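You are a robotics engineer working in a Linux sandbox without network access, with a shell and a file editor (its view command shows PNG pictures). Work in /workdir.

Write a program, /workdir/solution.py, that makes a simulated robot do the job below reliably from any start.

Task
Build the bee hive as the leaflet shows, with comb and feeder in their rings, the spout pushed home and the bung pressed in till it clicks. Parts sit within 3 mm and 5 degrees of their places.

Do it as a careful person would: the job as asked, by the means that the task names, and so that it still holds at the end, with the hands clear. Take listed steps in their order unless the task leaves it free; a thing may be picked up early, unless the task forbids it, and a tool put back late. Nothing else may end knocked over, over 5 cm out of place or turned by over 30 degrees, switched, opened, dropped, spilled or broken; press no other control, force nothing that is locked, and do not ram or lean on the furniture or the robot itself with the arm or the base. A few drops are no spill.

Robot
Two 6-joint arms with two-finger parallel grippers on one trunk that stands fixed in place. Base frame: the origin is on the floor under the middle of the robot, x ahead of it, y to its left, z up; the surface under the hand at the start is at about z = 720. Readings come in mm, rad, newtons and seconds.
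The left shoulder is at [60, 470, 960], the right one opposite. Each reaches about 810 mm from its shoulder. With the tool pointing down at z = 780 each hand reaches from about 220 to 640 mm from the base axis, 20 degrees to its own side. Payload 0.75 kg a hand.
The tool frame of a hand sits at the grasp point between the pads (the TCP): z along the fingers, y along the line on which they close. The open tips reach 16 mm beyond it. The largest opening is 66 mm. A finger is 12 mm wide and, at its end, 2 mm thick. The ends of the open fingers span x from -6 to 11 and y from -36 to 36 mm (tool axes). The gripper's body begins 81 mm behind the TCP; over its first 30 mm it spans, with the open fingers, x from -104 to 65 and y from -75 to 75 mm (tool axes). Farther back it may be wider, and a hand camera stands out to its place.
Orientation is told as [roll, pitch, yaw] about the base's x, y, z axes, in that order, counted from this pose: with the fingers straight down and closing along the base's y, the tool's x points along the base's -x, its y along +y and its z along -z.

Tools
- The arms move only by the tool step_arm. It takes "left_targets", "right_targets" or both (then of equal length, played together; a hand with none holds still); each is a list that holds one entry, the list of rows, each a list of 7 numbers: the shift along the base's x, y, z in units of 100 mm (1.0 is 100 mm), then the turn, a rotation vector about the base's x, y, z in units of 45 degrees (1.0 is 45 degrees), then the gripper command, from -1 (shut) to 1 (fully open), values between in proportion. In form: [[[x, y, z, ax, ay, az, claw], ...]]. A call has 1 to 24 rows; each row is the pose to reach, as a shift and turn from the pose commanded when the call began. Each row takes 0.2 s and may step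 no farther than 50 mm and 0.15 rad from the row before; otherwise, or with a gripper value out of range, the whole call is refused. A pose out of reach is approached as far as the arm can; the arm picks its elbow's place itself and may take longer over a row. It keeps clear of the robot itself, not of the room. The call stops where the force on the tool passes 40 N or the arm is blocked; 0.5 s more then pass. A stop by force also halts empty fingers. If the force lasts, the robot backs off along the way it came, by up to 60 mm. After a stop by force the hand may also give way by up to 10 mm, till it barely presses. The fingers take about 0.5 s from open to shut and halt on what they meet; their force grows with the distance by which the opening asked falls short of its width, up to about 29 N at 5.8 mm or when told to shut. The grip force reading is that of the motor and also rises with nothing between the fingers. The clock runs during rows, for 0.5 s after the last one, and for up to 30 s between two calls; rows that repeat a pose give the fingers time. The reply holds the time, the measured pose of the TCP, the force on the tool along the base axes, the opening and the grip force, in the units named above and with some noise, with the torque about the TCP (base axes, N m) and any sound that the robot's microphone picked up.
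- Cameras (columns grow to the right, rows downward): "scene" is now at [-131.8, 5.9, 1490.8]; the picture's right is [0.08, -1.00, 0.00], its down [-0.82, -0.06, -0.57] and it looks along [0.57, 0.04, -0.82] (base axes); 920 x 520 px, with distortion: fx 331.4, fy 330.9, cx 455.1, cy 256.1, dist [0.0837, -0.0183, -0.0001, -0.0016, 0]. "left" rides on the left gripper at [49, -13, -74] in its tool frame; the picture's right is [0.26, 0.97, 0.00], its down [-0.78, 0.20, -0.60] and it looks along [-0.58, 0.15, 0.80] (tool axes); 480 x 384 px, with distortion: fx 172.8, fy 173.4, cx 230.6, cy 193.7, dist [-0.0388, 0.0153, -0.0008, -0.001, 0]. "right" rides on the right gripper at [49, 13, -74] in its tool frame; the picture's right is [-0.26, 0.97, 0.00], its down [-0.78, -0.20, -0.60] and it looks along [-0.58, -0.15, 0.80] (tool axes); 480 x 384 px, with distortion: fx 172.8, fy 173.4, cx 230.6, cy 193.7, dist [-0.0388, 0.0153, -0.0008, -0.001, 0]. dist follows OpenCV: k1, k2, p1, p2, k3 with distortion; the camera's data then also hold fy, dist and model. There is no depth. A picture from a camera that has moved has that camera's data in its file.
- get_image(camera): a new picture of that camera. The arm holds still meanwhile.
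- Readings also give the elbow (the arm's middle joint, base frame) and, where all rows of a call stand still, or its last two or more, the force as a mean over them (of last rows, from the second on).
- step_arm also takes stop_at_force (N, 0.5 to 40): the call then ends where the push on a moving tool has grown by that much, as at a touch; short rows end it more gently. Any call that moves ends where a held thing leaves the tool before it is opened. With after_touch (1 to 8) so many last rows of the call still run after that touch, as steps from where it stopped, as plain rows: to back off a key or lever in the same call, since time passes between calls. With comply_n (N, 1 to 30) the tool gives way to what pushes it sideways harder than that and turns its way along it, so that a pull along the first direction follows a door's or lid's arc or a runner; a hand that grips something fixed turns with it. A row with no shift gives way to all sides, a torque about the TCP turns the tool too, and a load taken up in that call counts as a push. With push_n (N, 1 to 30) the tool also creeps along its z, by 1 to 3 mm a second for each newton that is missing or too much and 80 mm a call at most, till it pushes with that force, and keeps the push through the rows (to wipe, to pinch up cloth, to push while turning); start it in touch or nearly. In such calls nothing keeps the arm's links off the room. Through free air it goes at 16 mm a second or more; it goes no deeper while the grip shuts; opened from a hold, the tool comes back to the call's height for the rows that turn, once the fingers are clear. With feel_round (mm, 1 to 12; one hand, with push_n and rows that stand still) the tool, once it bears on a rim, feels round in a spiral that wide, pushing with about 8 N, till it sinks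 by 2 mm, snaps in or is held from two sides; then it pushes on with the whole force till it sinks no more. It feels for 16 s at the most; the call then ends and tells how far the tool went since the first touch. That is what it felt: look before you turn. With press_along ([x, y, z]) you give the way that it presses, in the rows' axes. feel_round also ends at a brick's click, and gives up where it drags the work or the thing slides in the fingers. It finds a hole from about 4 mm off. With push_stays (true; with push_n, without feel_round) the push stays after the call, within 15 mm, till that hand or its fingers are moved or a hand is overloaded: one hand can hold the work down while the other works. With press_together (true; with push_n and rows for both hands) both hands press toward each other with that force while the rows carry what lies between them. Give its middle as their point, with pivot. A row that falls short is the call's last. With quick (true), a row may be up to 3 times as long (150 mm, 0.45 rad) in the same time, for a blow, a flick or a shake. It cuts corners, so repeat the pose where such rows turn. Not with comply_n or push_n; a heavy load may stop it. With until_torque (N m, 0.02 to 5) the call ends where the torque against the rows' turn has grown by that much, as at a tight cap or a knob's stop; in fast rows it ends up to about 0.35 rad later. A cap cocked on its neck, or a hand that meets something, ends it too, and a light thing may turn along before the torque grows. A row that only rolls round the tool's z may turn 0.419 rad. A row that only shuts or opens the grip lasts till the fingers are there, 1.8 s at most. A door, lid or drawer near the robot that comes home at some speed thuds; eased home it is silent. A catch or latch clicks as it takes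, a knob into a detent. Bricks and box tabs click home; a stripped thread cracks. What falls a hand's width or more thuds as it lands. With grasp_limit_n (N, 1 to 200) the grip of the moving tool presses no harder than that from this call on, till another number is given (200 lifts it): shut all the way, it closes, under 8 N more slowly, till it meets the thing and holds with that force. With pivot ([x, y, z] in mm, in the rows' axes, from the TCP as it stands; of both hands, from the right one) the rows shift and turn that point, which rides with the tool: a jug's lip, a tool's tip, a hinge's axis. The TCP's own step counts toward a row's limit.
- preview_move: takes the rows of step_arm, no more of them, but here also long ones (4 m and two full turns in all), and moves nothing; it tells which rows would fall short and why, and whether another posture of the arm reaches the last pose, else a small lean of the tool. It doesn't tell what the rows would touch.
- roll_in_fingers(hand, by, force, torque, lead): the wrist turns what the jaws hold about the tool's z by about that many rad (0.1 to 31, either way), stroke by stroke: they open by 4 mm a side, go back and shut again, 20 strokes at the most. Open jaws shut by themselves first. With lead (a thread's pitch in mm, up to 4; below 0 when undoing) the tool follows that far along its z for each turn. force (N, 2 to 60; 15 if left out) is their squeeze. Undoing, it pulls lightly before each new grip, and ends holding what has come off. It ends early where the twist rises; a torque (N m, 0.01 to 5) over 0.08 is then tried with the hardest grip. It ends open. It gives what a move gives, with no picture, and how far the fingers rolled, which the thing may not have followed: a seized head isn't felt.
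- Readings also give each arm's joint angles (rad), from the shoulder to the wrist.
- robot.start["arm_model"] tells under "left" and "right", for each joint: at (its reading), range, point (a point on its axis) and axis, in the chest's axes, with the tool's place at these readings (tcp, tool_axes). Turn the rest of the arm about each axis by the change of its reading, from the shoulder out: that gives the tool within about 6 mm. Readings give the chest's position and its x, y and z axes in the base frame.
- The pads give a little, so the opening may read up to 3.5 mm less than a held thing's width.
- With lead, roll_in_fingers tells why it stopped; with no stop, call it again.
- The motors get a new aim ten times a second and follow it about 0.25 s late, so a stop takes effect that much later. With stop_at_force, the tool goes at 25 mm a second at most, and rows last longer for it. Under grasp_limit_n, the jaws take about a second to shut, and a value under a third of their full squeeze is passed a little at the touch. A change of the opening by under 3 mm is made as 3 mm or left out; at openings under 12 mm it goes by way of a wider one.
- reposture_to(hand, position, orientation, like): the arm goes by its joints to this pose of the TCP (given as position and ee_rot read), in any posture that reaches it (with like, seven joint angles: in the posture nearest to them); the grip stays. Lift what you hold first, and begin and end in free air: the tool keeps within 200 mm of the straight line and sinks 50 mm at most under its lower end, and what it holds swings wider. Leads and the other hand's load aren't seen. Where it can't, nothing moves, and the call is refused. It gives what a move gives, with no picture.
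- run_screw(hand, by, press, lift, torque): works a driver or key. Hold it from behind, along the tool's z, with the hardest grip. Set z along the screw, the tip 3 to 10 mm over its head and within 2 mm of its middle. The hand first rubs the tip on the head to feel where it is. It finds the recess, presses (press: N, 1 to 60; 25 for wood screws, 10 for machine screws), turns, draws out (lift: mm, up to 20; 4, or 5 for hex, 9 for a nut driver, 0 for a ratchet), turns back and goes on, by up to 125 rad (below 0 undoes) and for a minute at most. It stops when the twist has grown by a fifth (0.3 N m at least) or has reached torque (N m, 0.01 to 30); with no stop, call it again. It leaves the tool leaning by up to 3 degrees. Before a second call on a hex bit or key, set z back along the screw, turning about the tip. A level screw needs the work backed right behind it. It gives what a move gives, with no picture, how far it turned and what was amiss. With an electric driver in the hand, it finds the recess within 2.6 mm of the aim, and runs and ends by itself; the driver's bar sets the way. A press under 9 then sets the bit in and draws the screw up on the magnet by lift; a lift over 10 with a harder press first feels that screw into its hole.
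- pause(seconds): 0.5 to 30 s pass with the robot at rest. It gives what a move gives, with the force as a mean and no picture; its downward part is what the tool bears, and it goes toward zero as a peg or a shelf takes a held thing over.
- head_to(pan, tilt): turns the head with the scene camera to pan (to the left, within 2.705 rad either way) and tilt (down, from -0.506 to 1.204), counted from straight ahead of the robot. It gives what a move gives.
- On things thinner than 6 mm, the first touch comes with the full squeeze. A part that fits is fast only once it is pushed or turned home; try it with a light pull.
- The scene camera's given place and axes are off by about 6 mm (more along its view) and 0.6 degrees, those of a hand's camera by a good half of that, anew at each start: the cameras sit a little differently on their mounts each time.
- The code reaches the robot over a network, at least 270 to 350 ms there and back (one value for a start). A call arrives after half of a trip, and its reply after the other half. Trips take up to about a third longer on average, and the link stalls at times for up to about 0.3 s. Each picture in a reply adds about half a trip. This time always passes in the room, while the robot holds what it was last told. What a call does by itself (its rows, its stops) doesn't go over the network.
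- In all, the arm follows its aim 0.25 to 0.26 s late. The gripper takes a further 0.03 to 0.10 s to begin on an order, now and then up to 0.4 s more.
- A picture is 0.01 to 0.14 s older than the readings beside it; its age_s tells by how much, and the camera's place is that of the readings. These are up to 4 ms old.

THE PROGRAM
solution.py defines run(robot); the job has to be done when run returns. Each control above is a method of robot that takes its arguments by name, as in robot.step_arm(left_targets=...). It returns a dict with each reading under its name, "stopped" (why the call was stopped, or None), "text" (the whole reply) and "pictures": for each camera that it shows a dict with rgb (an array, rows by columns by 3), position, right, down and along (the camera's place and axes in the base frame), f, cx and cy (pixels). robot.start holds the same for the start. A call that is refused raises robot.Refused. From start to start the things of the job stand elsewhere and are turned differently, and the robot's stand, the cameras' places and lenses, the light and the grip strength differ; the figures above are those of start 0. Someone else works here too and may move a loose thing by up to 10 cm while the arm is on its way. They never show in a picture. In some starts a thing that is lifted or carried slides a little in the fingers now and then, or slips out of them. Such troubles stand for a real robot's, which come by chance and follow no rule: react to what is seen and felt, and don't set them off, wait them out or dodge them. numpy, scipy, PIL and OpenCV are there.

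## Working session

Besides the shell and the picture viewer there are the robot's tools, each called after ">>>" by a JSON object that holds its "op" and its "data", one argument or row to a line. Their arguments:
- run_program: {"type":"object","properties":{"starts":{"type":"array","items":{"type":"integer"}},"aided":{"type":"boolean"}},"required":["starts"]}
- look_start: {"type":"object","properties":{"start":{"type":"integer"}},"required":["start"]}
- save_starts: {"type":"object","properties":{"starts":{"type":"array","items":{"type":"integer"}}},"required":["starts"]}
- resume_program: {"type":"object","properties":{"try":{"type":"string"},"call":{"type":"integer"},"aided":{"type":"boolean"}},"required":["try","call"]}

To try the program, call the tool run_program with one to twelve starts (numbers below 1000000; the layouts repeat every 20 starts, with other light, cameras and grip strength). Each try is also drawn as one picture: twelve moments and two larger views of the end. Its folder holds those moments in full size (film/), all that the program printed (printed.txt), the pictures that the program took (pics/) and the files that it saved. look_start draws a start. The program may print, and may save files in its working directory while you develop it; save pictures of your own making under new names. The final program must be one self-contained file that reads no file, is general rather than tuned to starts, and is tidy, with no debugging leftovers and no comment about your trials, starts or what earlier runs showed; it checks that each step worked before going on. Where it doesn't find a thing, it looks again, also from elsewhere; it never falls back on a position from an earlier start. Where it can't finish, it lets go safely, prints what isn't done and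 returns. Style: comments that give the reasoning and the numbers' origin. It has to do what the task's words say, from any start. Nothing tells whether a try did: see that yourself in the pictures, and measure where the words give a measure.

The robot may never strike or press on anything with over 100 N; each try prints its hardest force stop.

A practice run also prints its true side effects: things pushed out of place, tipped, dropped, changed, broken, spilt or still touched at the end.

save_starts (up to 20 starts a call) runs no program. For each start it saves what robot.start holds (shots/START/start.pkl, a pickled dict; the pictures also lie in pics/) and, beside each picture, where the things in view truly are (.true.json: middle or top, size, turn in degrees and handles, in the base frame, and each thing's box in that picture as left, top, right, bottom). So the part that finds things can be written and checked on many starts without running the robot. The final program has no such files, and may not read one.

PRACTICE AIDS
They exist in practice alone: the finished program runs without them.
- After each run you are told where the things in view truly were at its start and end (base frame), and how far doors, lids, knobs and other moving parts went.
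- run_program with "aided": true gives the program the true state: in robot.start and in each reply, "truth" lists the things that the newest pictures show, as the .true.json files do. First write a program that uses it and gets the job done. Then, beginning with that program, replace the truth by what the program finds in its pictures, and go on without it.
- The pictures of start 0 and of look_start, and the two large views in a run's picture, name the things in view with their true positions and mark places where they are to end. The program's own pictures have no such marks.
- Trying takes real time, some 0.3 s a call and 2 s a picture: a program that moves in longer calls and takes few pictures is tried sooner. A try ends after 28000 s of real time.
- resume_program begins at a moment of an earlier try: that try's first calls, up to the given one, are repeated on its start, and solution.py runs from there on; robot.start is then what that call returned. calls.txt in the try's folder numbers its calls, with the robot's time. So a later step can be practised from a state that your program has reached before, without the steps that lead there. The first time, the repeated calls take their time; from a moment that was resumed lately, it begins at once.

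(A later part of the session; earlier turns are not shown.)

View /workdir/dev/v.png

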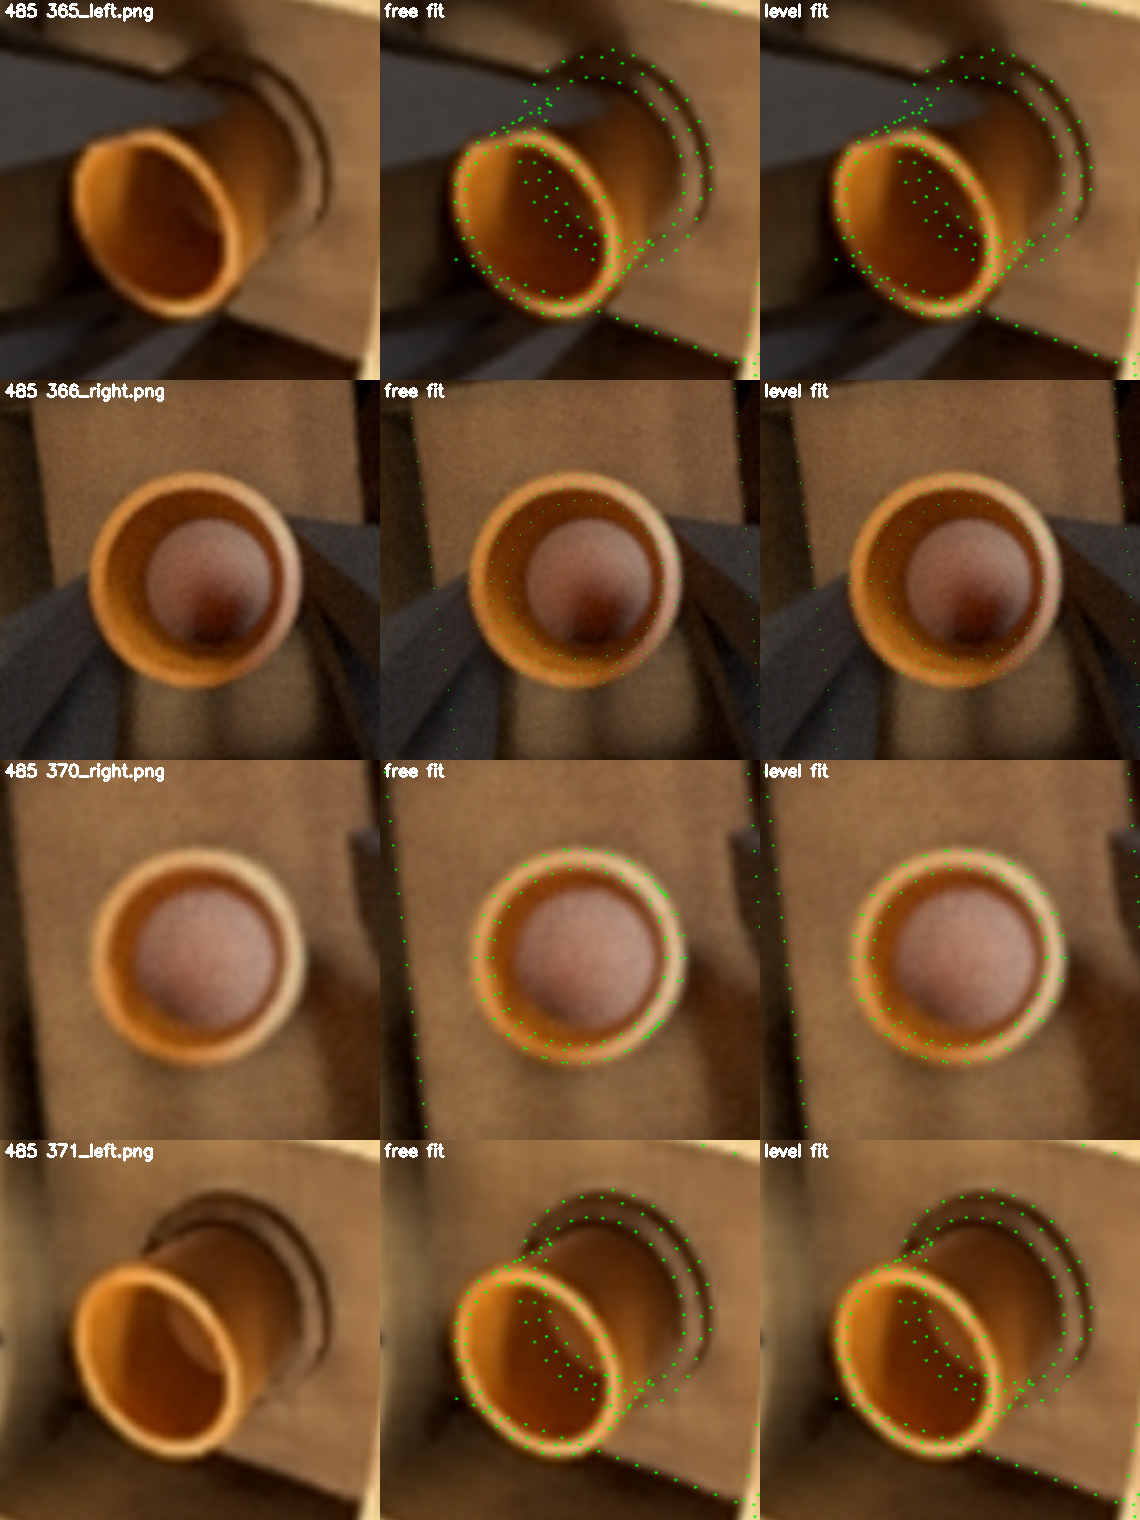

